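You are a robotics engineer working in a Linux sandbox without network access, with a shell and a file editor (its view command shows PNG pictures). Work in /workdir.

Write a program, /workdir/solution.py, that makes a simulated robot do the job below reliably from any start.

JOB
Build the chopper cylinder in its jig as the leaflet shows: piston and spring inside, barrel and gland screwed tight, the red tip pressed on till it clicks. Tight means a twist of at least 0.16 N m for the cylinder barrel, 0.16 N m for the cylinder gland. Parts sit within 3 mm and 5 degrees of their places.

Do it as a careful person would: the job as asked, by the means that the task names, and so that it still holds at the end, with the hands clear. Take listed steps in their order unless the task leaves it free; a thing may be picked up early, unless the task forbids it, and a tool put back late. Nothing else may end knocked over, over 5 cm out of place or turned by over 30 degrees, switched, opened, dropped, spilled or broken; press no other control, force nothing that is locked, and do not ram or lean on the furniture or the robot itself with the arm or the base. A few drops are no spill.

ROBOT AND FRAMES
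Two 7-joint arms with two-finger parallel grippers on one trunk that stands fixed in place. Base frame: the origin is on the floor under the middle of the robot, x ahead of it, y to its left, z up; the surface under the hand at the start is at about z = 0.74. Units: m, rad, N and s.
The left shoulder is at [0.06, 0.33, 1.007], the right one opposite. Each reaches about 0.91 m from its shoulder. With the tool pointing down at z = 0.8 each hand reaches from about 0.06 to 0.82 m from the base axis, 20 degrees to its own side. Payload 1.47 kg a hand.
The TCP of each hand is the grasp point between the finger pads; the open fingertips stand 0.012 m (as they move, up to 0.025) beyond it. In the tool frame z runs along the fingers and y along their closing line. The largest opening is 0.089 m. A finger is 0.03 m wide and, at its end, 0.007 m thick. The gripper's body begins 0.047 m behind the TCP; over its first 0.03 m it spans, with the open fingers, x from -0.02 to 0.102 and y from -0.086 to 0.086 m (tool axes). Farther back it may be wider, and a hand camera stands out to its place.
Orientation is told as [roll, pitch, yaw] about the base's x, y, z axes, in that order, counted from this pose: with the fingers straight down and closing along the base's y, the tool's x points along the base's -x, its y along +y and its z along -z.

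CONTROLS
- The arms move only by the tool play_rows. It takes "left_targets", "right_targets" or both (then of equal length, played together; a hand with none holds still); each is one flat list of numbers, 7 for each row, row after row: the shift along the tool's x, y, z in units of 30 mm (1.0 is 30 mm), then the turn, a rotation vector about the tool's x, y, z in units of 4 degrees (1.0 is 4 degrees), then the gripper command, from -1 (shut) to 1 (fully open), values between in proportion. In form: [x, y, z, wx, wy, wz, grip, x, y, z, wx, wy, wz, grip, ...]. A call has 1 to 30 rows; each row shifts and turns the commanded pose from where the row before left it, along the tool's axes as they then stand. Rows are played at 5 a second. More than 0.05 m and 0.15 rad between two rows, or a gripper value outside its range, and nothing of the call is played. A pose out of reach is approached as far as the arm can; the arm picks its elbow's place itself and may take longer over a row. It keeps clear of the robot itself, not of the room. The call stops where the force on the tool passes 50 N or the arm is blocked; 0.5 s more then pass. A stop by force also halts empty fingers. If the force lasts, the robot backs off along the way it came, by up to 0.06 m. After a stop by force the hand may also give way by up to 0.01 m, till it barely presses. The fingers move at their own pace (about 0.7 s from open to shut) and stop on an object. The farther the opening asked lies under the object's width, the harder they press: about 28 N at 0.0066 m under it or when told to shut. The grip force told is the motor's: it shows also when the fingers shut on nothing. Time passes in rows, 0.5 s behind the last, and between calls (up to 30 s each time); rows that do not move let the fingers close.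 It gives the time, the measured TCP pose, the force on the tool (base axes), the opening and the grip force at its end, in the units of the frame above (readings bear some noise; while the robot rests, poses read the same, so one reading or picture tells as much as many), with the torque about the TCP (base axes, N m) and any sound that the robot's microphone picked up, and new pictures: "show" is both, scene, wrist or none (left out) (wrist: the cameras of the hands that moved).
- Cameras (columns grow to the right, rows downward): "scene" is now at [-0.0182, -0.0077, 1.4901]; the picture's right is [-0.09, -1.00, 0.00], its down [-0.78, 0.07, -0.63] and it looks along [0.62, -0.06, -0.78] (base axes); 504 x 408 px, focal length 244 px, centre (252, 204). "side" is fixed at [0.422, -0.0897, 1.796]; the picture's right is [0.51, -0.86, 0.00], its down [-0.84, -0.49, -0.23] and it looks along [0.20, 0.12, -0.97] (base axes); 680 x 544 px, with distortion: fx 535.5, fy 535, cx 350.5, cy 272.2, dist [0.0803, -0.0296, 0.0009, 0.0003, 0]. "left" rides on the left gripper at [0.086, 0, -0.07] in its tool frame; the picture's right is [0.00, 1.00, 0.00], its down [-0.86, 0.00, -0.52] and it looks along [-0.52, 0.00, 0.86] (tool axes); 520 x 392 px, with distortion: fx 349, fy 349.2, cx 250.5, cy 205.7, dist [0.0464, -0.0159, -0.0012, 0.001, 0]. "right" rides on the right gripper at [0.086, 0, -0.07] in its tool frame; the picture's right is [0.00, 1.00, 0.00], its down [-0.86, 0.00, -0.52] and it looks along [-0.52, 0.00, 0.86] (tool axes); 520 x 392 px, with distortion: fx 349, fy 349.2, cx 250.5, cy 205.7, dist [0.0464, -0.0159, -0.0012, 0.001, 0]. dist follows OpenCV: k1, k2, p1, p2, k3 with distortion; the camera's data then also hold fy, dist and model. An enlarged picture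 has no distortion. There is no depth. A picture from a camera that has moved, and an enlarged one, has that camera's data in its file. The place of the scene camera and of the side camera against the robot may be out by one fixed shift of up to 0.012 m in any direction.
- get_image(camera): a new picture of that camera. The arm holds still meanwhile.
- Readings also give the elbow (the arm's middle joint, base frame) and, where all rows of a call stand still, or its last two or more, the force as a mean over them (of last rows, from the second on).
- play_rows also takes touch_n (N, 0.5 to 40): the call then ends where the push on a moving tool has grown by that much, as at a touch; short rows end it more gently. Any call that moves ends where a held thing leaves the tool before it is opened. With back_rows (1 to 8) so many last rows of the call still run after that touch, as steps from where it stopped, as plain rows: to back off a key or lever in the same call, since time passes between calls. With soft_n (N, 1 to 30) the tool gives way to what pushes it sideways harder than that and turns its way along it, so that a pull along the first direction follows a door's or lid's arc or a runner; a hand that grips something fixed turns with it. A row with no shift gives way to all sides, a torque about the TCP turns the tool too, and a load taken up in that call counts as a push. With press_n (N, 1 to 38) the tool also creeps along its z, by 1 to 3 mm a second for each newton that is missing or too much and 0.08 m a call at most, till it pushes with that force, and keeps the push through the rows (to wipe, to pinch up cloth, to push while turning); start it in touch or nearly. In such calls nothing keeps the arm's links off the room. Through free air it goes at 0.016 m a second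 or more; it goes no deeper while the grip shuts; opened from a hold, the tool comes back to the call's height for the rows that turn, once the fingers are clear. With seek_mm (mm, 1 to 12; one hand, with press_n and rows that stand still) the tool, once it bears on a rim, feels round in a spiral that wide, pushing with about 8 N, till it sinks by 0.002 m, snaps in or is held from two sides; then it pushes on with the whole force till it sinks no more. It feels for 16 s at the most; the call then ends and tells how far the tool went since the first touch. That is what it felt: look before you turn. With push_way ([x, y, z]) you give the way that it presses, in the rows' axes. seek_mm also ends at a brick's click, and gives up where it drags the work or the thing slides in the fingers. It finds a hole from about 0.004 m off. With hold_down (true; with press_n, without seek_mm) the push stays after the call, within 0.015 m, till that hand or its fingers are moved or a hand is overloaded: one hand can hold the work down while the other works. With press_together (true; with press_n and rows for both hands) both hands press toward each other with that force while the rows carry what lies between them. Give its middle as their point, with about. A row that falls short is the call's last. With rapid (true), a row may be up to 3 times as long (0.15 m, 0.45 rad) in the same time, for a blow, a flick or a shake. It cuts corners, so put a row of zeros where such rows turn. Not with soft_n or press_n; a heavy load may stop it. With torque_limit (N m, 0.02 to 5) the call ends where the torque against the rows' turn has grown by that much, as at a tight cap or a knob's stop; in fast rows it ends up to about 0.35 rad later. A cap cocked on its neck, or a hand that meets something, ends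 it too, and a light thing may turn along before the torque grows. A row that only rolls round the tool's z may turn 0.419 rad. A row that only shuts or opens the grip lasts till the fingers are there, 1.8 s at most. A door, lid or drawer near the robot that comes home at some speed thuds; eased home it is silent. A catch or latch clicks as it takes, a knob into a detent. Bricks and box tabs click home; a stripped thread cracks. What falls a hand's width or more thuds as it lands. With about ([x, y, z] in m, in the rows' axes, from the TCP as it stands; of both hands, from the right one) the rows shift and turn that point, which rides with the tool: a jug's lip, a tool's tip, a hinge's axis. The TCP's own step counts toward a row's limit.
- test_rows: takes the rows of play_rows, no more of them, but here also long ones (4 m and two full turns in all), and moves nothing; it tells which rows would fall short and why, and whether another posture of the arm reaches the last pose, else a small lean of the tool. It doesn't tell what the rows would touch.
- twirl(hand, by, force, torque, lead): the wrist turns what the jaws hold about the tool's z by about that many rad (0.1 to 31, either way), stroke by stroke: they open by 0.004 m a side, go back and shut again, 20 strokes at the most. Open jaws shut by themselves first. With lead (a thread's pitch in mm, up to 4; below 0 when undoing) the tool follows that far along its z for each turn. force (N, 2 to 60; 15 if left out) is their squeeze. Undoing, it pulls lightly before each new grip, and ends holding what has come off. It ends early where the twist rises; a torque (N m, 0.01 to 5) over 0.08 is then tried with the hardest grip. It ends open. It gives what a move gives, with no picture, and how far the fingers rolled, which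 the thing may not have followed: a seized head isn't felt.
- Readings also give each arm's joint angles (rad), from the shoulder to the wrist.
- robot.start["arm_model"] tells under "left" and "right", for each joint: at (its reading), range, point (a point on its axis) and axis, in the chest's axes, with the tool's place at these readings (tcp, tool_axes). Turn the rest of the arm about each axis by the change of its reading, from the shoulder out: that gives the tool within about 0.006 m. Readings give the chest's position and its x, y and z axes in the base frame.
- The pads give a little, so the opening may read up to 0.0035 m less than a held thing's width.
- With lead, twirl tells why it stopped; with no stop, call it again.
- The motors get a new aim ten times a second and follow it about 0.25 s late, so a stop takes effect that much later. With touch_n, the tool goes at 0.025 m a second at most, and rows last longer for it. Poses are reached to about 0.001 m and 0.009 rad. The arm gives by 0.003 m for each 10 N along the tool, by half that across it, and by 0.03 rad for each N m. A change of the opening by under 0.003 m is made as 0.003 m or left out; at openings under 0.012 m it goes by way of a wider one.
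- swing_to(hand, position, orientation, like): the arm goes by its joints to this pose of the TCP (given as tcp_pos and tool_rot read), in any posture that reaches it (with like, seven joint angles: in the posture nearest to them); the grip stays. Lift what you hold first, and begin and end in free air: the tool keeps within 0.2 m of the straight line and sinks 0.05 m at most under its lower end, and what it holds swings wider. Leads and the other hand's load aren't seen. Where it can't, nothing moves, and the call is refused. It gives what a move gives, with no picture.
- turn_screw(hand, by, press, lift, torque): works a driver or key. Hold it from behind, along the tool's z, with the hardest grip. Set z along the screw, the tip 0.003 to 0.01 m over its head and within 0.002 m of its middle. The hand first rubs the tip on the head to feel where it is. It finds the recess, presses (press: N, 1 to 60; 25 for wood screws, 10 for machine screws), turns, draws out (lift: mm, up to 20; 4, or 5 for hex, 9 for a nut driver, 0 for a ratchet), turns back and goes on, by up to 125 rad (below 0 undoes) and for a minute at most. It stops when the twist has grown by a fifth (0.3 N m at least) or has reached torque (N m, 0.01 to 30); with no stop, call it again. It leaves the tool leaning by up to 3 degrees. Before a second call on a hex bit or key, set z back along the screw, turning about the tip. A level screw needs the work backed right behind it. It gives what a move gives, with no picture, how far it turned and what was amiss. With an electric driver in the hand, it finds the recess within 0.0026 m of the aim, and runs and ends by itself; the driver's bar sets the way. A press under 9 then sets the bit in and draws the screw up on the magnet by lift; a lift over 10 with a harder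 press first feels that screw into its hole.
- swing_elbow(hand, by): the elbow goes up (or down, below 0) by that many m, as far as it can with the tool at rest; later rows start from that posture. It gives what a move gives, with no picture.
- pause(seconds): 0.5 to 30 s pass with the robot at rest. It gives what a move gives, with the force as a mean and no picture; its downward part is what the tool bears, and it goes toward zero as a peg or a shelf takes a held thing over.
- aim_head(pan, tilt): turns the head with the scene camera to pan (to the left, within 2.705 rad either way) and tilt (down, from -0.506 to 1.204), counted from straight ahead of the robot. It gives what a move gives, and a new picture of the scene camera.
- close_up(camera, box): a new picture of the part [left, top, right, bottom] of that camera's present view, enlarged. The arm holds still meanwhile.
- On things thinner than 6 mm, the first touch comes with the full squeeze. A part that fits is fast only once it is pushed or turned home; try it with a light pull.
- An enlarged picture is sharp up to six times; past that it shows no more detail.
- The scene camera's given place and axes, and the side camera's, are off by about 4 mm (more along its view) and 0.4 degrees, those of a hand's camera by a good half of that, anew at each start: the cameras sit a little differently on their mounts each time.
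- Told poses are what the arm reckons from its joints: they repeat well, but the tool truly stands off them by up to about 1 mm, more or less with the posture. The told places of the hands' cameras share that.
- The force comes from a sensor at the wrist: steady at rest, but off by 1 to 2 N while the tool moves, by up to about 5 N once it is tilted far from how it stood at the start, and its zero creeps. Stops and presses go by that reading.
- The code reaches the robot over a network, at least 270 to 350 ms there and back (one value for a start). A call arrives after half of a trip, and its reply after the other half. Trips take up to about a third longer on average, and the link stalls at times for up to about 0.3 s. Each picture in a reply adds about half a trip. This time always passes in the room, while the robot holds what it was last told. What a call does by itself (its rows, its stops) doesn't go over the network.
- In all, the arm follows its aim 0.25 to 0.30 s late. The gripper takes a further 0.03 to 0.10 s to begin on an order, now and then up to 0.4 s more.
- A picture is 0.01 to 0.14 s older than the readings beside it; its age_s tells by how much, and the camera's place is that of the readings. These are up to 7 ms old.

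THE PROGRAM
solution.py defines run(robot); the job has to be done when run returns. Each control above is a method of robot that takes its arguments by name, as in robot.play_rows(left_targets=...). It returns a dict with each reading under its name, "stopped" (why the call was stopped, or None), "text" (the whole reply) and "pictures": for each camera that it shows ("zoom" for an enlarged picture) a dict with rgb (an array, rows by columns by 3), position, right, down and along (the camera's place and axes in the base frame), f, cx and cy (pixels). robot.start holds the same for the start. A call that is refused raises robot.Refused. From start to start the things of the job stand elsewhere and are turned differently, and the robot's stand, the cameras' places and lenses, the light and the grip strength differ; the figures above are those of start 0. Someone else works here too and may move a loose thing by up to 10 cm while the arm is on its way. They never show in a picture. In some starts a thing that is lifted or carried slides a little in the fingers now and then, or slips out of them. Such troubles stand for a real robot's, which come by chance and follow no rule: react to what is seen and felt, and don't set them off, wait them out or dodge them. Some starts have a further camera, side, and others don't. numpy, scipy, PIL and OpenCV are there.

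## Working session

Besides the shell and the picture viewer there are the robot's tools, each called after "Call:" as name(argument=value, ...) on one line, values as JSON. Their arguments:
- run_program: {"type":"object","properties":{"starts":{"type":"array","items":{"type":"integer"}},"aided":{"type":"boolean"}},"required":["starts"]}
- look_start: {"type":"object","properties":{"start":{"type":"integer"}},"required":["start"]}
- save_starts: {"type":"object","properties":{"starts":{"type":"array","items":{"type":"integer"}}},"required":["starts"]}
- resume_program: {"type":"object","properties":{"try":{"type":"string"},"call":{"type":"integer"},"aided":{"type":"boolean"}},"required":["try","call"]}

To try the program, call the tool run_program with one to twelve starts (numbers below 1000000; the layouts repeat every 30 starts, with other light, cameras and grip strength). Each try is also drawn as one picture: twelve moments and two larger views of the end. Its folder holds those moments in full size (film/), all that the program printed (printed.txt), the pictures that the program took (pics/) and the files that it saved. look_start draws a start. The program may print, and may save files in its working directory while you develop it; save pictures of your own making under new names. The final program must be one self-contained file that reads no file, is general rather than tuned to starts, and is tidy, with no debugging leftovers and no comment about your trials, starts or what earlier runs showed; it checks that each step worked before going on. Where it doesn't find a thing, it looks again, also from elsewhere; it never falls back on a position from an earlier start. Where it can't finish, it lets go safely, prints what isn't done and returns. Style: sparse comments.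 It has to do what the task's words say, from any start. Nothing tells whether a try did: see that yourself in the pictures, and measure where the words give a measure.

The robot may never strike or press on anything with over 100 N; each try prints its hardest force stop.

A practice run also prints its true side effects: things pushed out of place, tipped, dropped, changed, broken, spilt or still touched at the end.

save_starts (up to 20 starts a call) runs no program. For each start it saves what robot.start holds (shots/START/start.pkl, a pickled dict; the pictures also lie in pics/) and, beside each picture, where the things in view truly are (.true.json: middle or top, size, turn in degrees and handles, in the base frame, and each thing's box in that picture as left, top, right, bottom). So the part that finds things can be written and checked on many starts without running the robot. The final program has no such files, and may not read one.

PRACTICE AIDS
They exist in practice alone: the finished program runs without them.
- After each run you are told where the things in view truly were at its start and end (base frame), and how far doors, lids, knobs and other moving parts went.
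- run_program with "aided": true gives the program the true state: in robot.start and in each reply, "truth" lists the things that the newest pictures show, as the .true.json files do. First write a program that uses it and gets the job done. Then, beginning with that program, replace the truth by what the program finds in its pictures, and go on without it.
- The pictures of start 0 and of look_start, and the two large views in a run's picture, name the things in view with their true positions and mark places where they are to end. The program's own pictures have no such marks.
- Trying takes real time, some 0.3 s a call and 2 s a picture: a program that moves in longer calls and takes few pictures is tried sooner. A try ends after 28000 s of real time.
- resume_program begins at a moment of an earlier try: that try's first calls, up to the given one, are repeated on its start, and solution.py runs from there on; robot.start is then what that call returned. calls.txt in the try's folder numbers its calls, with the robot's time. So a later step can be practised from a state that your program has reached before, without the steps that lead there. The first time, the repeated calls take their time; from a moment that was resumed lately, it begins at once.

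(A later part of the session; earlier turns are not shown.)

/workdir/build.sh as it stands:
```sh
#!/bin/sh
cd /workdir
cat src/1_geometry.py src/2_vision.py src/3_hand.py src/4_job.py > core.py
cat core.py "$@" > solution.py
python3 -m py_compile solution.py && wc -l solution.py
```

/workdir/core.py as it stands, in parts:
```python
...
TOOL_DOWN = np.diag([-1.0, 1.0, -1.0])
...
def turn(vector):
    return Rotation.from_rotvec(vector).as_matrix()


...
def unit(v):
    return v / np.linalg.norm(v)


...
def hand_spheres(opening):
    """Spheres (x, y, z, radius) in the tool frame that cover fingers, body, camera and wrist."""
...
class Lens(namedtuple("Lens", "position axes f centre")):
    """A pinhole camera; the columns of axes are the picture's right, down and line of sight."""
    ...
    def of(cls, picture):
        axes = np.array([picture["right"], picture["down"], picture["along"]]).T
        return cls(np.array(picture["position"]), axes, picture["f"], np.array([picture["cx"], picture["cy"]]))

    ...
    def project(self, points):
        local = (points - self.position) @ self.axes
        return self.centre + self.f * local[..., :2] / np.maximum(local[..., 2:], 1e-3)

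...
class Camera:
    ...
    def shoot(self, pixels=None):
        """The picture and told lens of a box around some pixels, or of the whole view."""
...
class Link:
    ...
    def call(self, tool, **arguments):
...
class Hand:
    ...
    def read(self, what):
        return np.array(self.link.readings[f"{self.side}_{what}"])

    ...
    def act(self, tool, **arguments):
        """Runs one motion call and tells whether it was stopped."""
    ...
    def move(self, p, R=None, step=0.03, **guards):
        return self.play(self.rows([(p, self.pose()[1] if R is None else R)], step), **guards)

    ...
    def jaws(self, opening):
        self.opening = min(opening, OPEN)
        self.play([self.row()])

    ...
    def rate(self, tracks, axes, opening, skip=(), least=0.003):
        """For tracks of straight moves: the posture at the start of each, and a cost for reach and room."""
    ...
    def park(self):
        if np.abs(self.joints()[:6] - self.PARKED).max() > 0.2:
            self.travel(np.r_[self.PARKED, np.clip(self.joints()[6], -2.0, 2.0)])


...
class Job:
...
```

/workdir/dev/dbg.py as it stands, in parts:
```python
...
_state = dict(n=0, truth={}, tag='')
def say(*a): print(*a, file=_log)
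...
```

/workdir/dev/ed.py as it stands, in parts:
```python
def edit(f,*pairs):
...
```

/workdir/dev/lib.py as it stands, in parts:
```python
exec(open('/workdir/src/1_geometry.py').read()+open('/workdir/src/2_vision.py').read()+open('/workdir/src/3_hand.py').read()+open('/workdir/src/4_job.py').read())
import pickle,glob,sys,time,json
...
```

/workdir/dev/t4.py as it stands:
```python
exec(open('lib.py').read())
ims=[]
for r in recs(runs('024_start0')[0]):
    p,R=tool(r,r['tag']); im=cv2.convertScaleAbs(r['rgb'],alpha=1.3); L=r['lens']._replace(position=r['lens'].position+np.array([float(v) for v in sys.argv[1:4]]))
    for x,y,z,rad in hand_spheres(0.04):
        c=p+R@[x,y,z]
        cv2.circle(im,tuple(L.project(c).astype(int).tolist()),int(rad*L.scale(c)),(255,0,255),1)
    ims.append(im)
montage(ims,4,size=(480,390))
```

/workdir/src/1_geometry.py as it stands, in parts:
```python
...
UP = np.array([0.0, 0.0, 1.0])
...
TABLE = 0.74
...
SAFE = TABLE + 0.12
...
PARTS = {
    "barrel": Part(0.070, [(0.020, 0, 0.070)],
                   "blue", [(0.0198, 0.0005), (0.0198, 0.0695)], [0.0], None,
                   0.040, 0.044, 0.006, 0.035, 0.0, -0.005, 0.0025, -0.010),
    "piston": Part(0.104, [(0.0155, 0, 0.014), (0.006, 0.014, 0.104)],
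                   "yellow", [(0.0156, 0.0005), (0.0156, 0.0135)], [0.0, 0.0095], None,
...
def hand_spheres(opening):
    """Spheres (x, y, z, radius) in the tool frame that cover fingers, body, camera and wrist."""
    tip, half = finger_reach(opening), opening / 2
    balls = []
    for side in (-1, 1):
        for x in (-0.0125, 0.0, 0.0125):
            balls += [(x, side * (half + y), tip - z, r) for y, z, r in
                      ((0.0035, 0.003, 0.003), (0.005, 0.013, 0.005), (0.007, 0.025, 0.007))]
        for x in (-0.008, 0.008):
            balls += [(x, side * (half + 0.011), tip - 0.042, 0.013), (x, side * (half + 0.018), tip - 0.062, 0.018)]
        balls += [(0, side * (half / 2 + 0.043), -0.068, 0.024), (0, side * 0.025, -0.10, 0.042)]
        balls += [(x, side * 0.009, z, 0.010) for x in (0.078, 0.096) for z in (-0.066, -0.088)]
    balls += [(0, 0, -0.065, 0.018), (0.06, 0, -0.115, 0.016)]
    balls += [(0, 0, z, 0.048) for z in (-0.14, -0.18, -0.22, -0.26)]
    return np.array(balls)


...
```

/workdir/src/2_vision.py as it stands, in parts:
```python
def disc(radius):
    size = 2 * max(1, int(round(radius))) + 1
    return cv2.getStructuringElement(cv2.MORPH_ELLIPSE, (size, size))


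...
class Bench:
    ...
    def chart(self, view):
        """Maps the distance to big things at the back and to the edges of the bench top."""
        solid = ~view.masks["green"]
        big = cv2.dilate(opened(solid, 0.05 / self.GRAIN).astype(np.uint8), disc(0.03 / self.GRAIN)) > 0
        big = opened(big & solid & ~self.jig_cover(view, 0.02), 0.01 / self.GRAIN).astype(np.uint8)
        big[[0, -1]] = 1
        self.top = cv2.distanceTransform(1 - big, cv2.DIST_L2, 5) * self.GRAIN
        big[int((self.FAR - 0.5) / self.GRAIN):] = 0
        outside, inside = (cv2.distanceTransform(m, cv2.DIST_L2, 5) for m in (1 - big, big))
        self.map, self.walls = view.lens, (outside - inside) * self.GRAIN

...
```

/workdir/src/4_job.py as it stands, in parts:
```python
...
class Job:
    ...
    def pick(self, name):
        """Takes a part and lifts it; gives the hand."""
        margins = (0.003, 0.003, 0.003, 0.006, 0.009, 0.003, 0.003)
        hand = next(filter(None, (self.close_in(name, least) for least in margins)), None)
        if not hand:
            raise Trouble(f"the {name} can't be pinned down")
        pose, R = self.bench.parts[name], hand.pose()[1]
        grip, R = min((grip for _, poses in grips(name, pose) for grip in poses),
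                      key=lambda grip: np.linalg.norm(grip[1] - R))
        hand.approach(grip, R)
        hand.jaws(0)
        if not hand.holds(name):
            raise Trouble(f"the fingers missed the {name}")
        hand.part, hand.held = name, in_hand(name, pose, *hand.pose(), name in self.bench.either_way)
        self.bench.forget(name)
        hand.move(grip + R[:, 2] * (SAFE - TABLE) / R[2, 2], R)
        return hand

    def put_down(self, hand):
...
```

View /workdir/m.png

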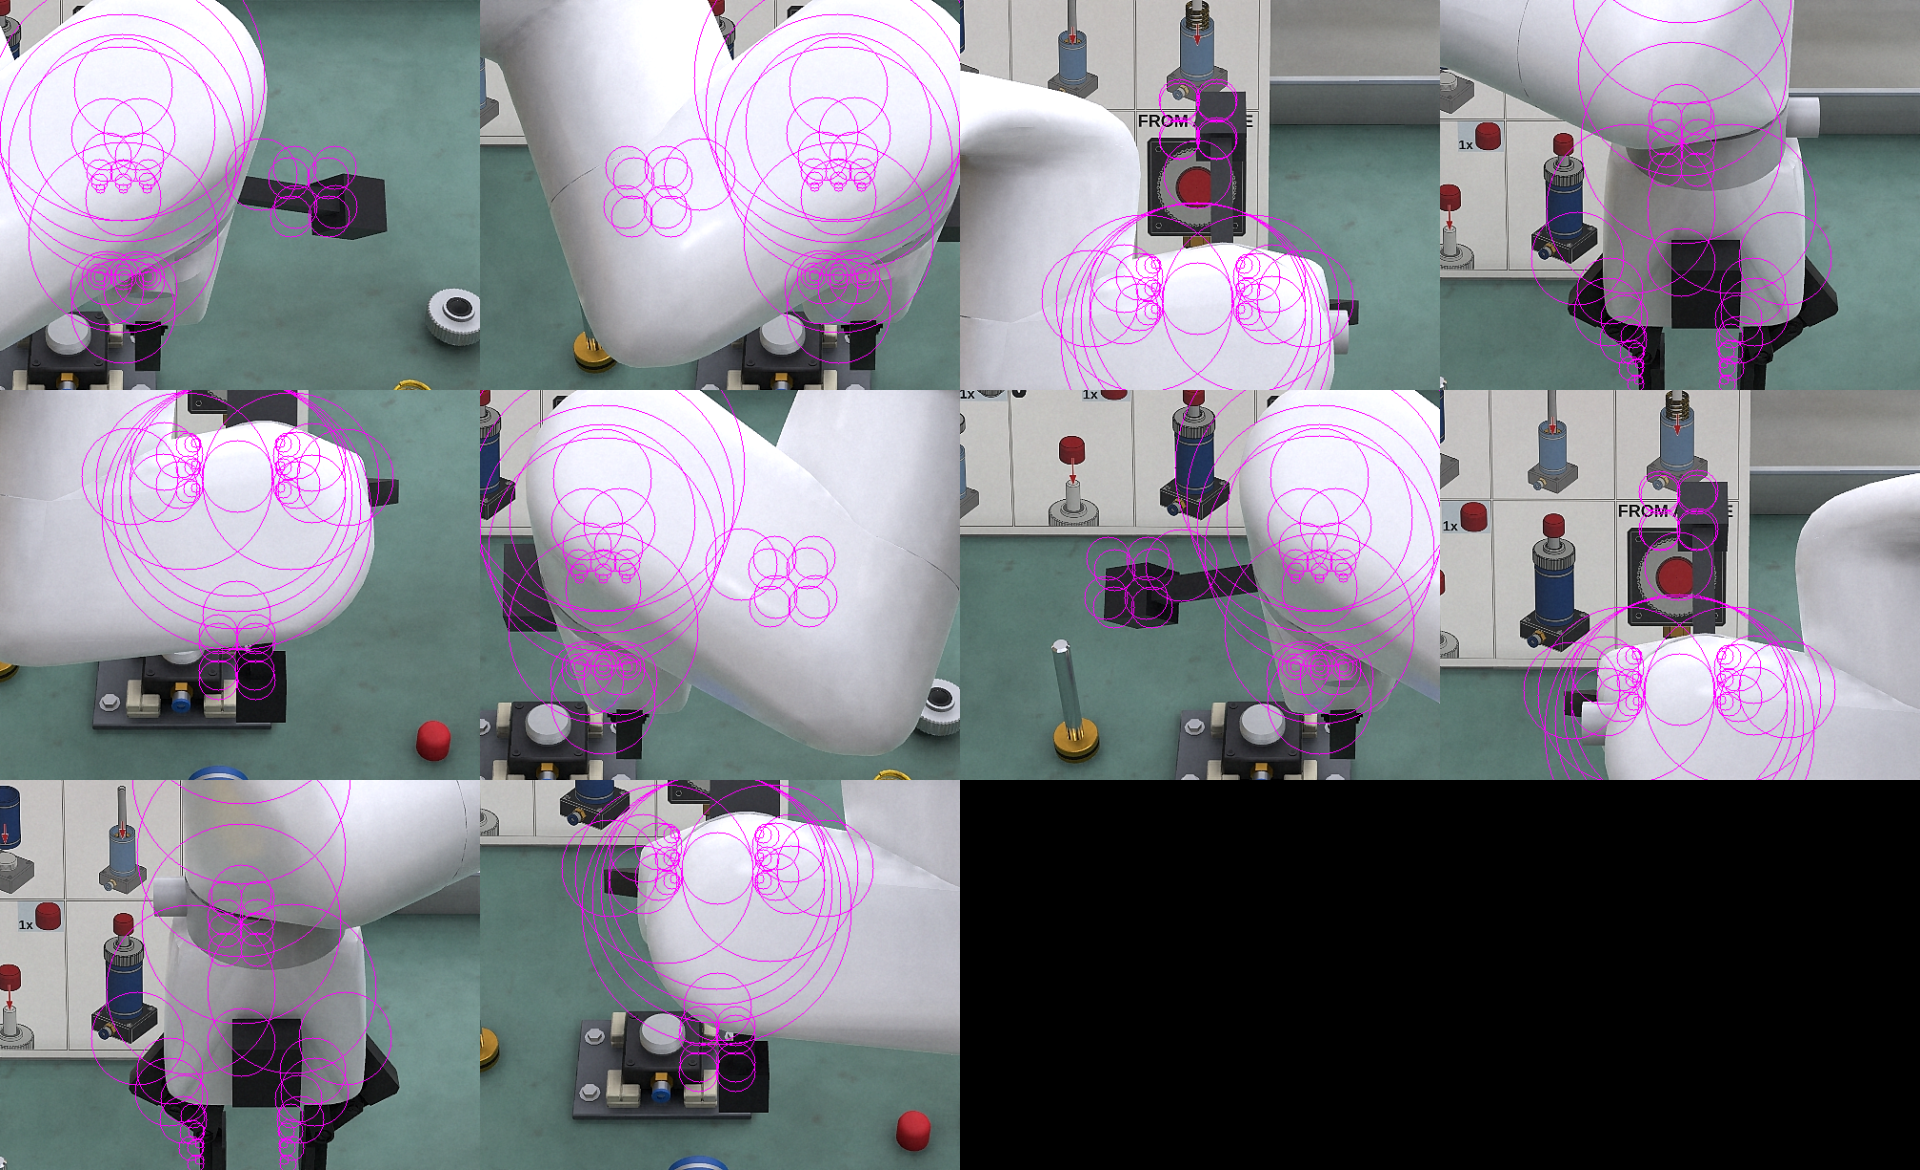

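```bash
cd /workdir && cat > dev/r3.py <<'EOF'
def run(robot):
    job = Job(robot); _state['job'] = job
    for h in job.hands: h.park()
    r = job.link.call('aim_head', pan=0.0, tilt=0.7); lens = Lens.of(r['pictures']['scene'])
    for hand in job.hands:
        hand.jaws(0.04)
        s = 1 if hand.side == 'right' else -1
        p = np.array([0.5, 0.1 * s, 1.05])
        for roll in (0, np.pi / 2, np.pi, -np.pi / 2):
            z = np.array([0, s, 0.0]); y = unit((p - lens.position) * [1, 0, 1])
            R = np.array([np.cross(y, z), y, z]).T @ turn([0, 0, roll])
            try:
                hand.act('swing_to', hand=hand.side, position=p.tolist(), orientation=Rotation.from_matrix(R @ TOOL_DOWN).as_euler('xyz').tolist())
            except Trouble as e:
                say(e); continue
            _state['tag'] = hand.side
            job.scene.shoot(lens.project(p + hand_spheres(0.08)[:, :3] * 1.1 @ R.T))
        hand.act('swing_to', hand=hand.side, position=[0.3, -0.5 * s, 1.05], orientation=[0, 0, 0])
EOF
./build.sh dev/dbg.py dev/r3.py
```

```text
1450 solution.py
```

Call:
run_program(starts=[0], aided=true)

```text
start 0: the program ran to its end; ended at 49 s after 23 calls; force stops 0; side effects: none; picture: runs/025_start0/film.png
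truly, at the start (base frame, m): piston with rod middle [0.643, 0.183, 0.792], turned 67.0 degrees; return spring middle [0.579, -0.18, 0.758], turned 35.0 degrees; cylinder barrel middle [0.494, 0.024, 0.76], turned -179.0 degrees; cylinder gland middle [0.667, -0.228, 0.753], turned -167.0 degrees; rod tip middle [0.572, -0.119, 0.749], turned 23.0 degrees; cylinder foot middle [0.624, 0.05, 0.768], turned -90.0 degrees
truly, at the end (base frame, m): piston with rod middle [0.643, 0.183, 0.792], turned 67.0 degrees; return spring middle [0.579, -0.18, 0.758], turned 35.0 degrees; cylinder barrel middle [0.494, 0.024, 0.76], turned -179.0 degrees; cylinder gland middle [0.667, -0.228, 0.753], turned -167.0 degrees; rod tip middle [0.572, -0.119, 0.749], turned 23.0 degrees
```

```bash
cd /workdir/dev; grep "^no\|refused" ../runs/025_start0/log.txt; sed -i 's/024_start0/025_start0/; s/montage(ims,4,size=(480,390))/montage(ims,3,size=(630,510))/' t4.py; python3 t4.py -0.017 0.012 0
```

```text
(no output)
```

View /workdir/m.png

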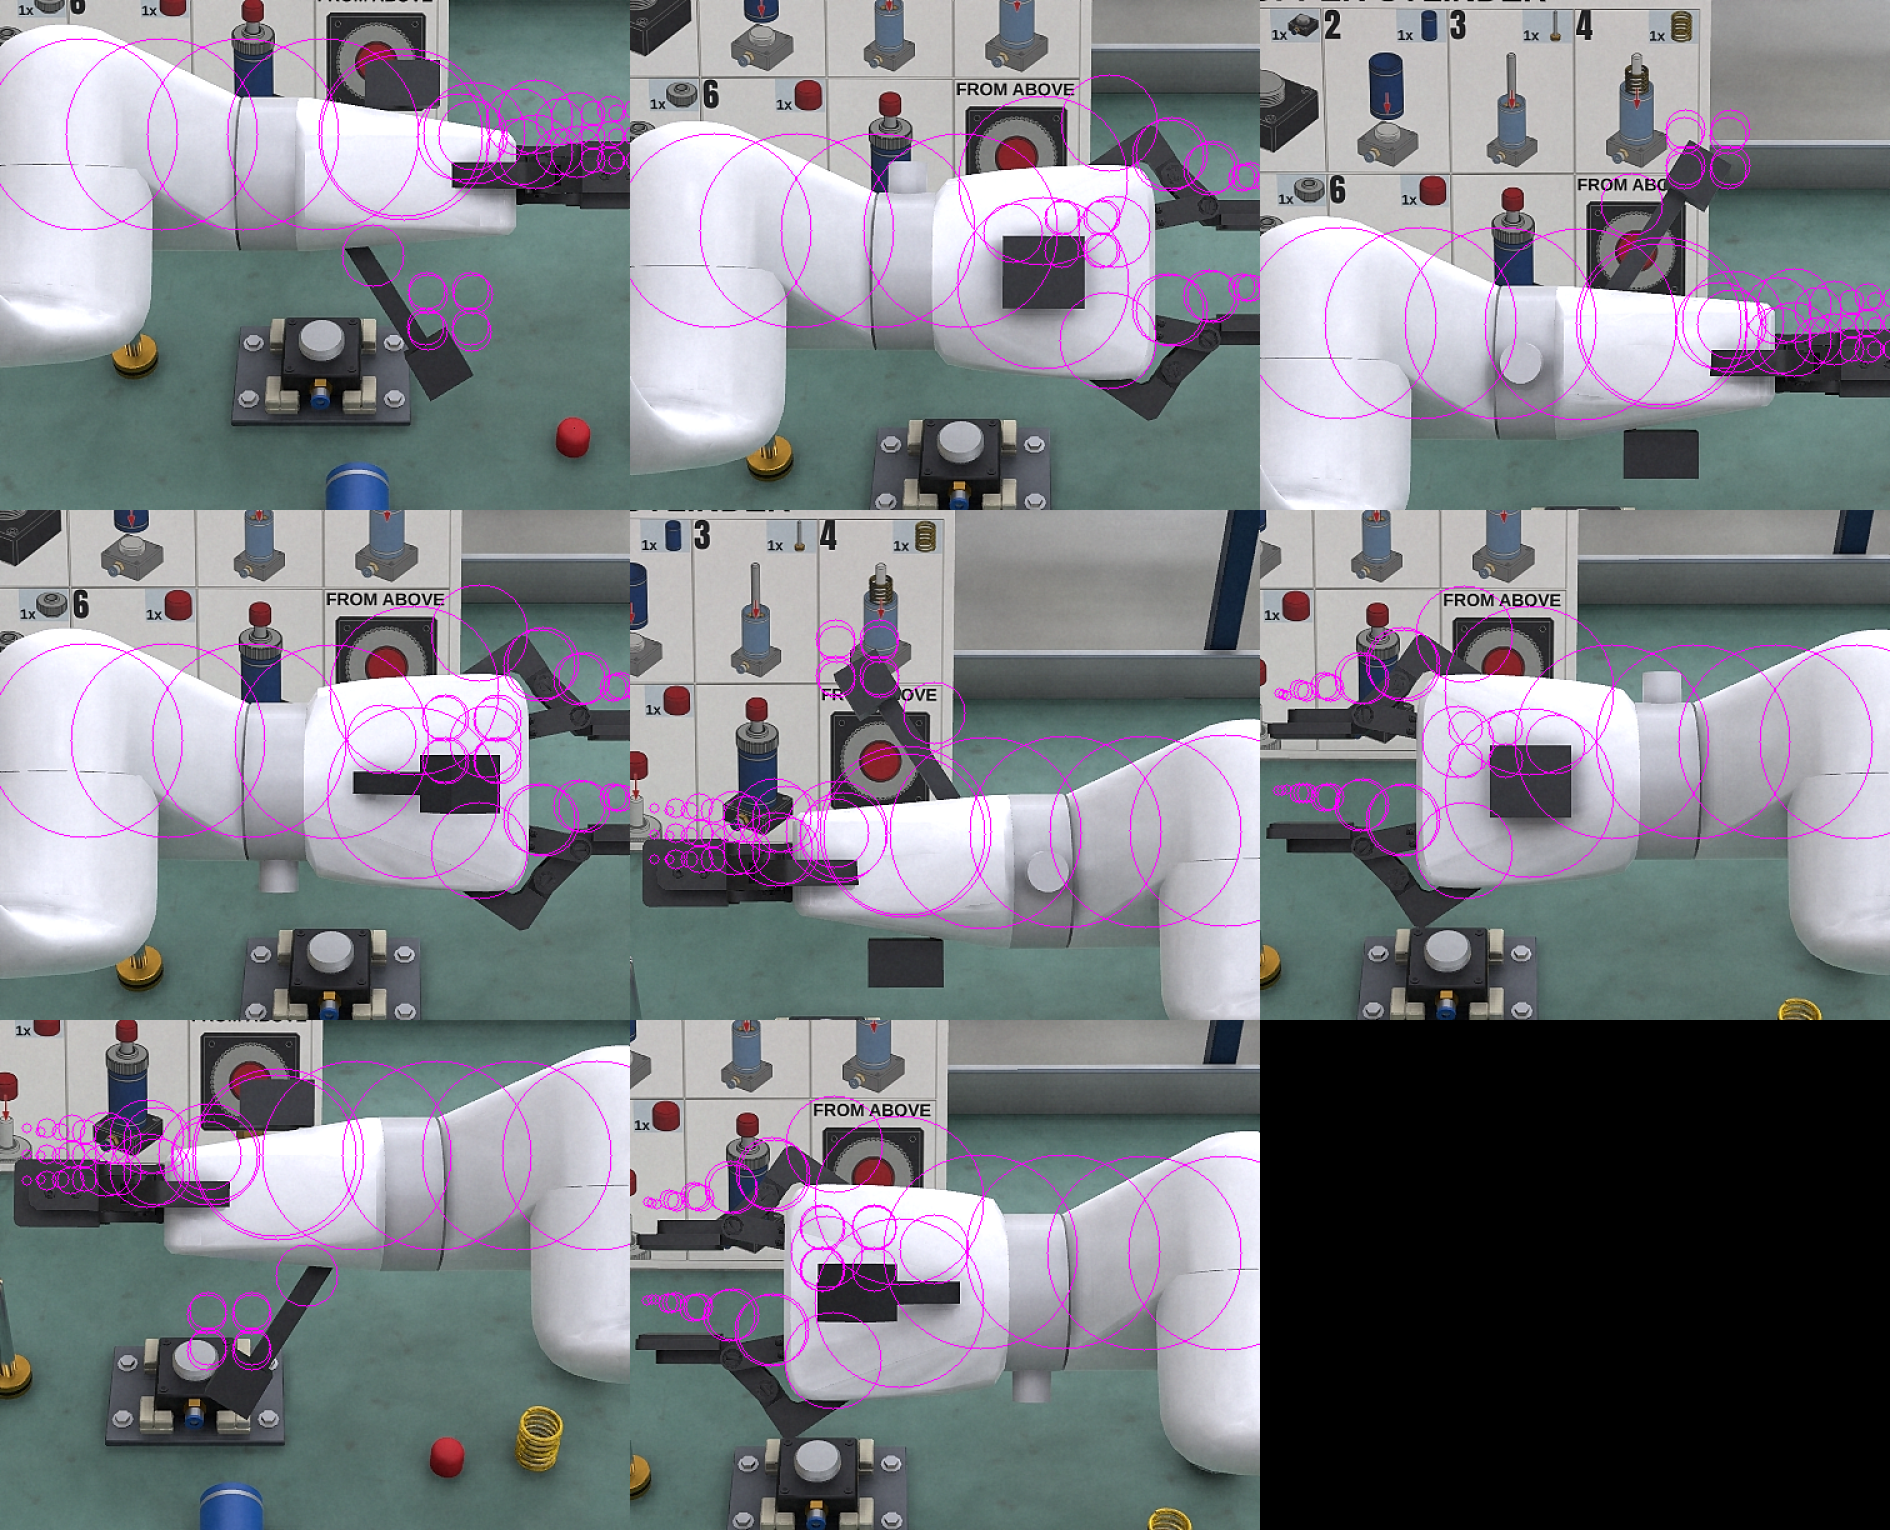

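```bash
cd /workdir && python3 - <<'EOF'
exec(open('dev/ed.py').read())
edit('1_geometry.py',
('''        balls += [(0, side * (half / 2 + 0.043), -0.068, 0.024), (0, side * 0.025, -0.10, 0.042)]
''','''        balls += [(0, side * (half / 2 + y), z, r) for y, z, r in ((0.054, -0.051, 0.01), (0.043, -0.068, 0.024))]
        balls += [(0, side * 0.025, -0.10, 0.042)] + [(-0.046, side * 0.008, z, 0.016) for z in (-0.094, -0.114)]
'''))
edit('2_vision.py',('disc(0.03 / self.GRAIN)','disc(0.023 / self.GRAIN)'))
edit('4_job.py',
('''        hand.move(grip + R[:, 2] * (SAFE - TABLE) / R[2, 2], R)
        return hand
''','''        lift = np.array([[grip, grip + UP * (SAFE - TABLE)]])
        straight = np.isfinite(hand.rate(lift, R[None], PARTS[name].width, least=0.0)[1][0])
        hand.move(grip + (UP if straight else R[:, 2] / R[2, 2]) * (SAFE - TABLE), R)
        return hand
'''))
EOF
cat dev/plan.py
```

```text
exec(open('lib.py').read())
class Fake:
    class Refused(Exception): pass
    def __init__(s,n): s.start=pickle.load(open(f'/workdir/shots/{n}/start.pkl','rb'))
def layout(n):
    T={}
    for f in glob.glob(f'/workdir/shots/{n}/pics/*.true.json'):
        for t in json.load(open(f))['things']: T[t['name']]=t
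    return T
def job_for(n):
    J=Job(Fake(n)); T=layout(n); b=J.bench
    if 'cylinder foot' not in T or any(NAMES[k] not in T for k in PARTS): return None
    b.boss=np.r_[np.array(T['cylinder foot']['centre'][:2])+[.0065,0],BOSS_TOP]; b.jig_axes=turn(UP*np.pi/2)
    b.map=Lens(np.array([0,0,1.5]),np.array([[0.0,-1,0],[-1,0,0],[0,0,-1]]),608,np.array([448,880.])); b.walls=np.ones((704,896)); b.top=b.walls
    for k in PARTS:
        t=T[NAMES[k]]; b.parts[k]=resting(k,t['centre'][:2],UP if t['tilt']==0 else heading(np.radians(t['yaw'])))
    for h in J.hands:
        h.boss=b.boss; J.link.readings[h.side+'_joint angles']=np.r_[h.PARKED,0]
    return J
def lean(R): return np.degrees(np.arctan2(-R[2, 0], -R[2, 2])).round()
def yaw(R): return np.degrees(np.arctan2(R[1, 1], R[0, 1]) - np.pi / 2).round() % 360
if __name__=='__main__':
  for n in range(30):
    J=job_for(n)
    if not J: continue
    t=time.time(); c=J.choose_grip('barrel')
    if not c: print(n,'NONE'); continue
    h,q,(hov,p),R=c; held=in_hand('barrel',J.bench.parts['barrel'],p,R,True); e=J.entry(h,'barrel',held)
    print(n,h.side,'pick',yaw(R),lean(R),'entry',round(e[0],2),(yaw(e[3]),lean(e[3]),e[1]) if e[3] is not None else '',round(time.time()-t,1))
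```

```bash
cd /workdir; ls; cat build.sh; wc -l src/*; ls dev; ls runs | tail -20
```

```text
__pycache__
build.sh
core.py
dev
m.png
m2.png
m_gland.png
m_piston.png
m_tip.png
mont.py
pics
reach.py
runs
shots
solution.py
src
start0
summ.py
#!/bin/sh
cd /workdir
cat src/1_geometry.py src/2_vision.py src/3_hand.py src/4_job.py > core.py
cat core.py "$@" > solution.py
python3 -m py_compile solution.py && wc -l solution.py
  238 src/1_geometry.py
  351 src/2_vision.py
  186 src/3_hand.py
  587 src/4_job.py
 1362 total
after.py
cls.py
dbg.py
drops.py
e1.py
e2.py
e3.py
e4.py
e5.py
e6.py
e7.py
ed.py
fallen.py
inhand_log.py
k.py
lg.sh
lib.py
plan.py
q1.py
q2.py
q3.py
q4.py
q5.py
q6.py
q7.py
r1.py
r2.py
r3.py
signs_log.py
src_v1
sumlog.py
survey_only.py
sv.py
t1.py
t2.py
t3.py
t4.py
t5.py
v.py
x0.py
y1.py
y10.py
y11.py
y2.py
y3.py
y4.py
y6.py
y7.py
y8.py
y9.py
020_start8
021_start0
021_start1
021_start2
021_start3
021_start4
021_start5
021_start6
021_start7
022_start0
022_start1
022_start2
022_start3
022_start5
022_start6
022_start7
022_start9
023_start2
024_start0
025_start0
```

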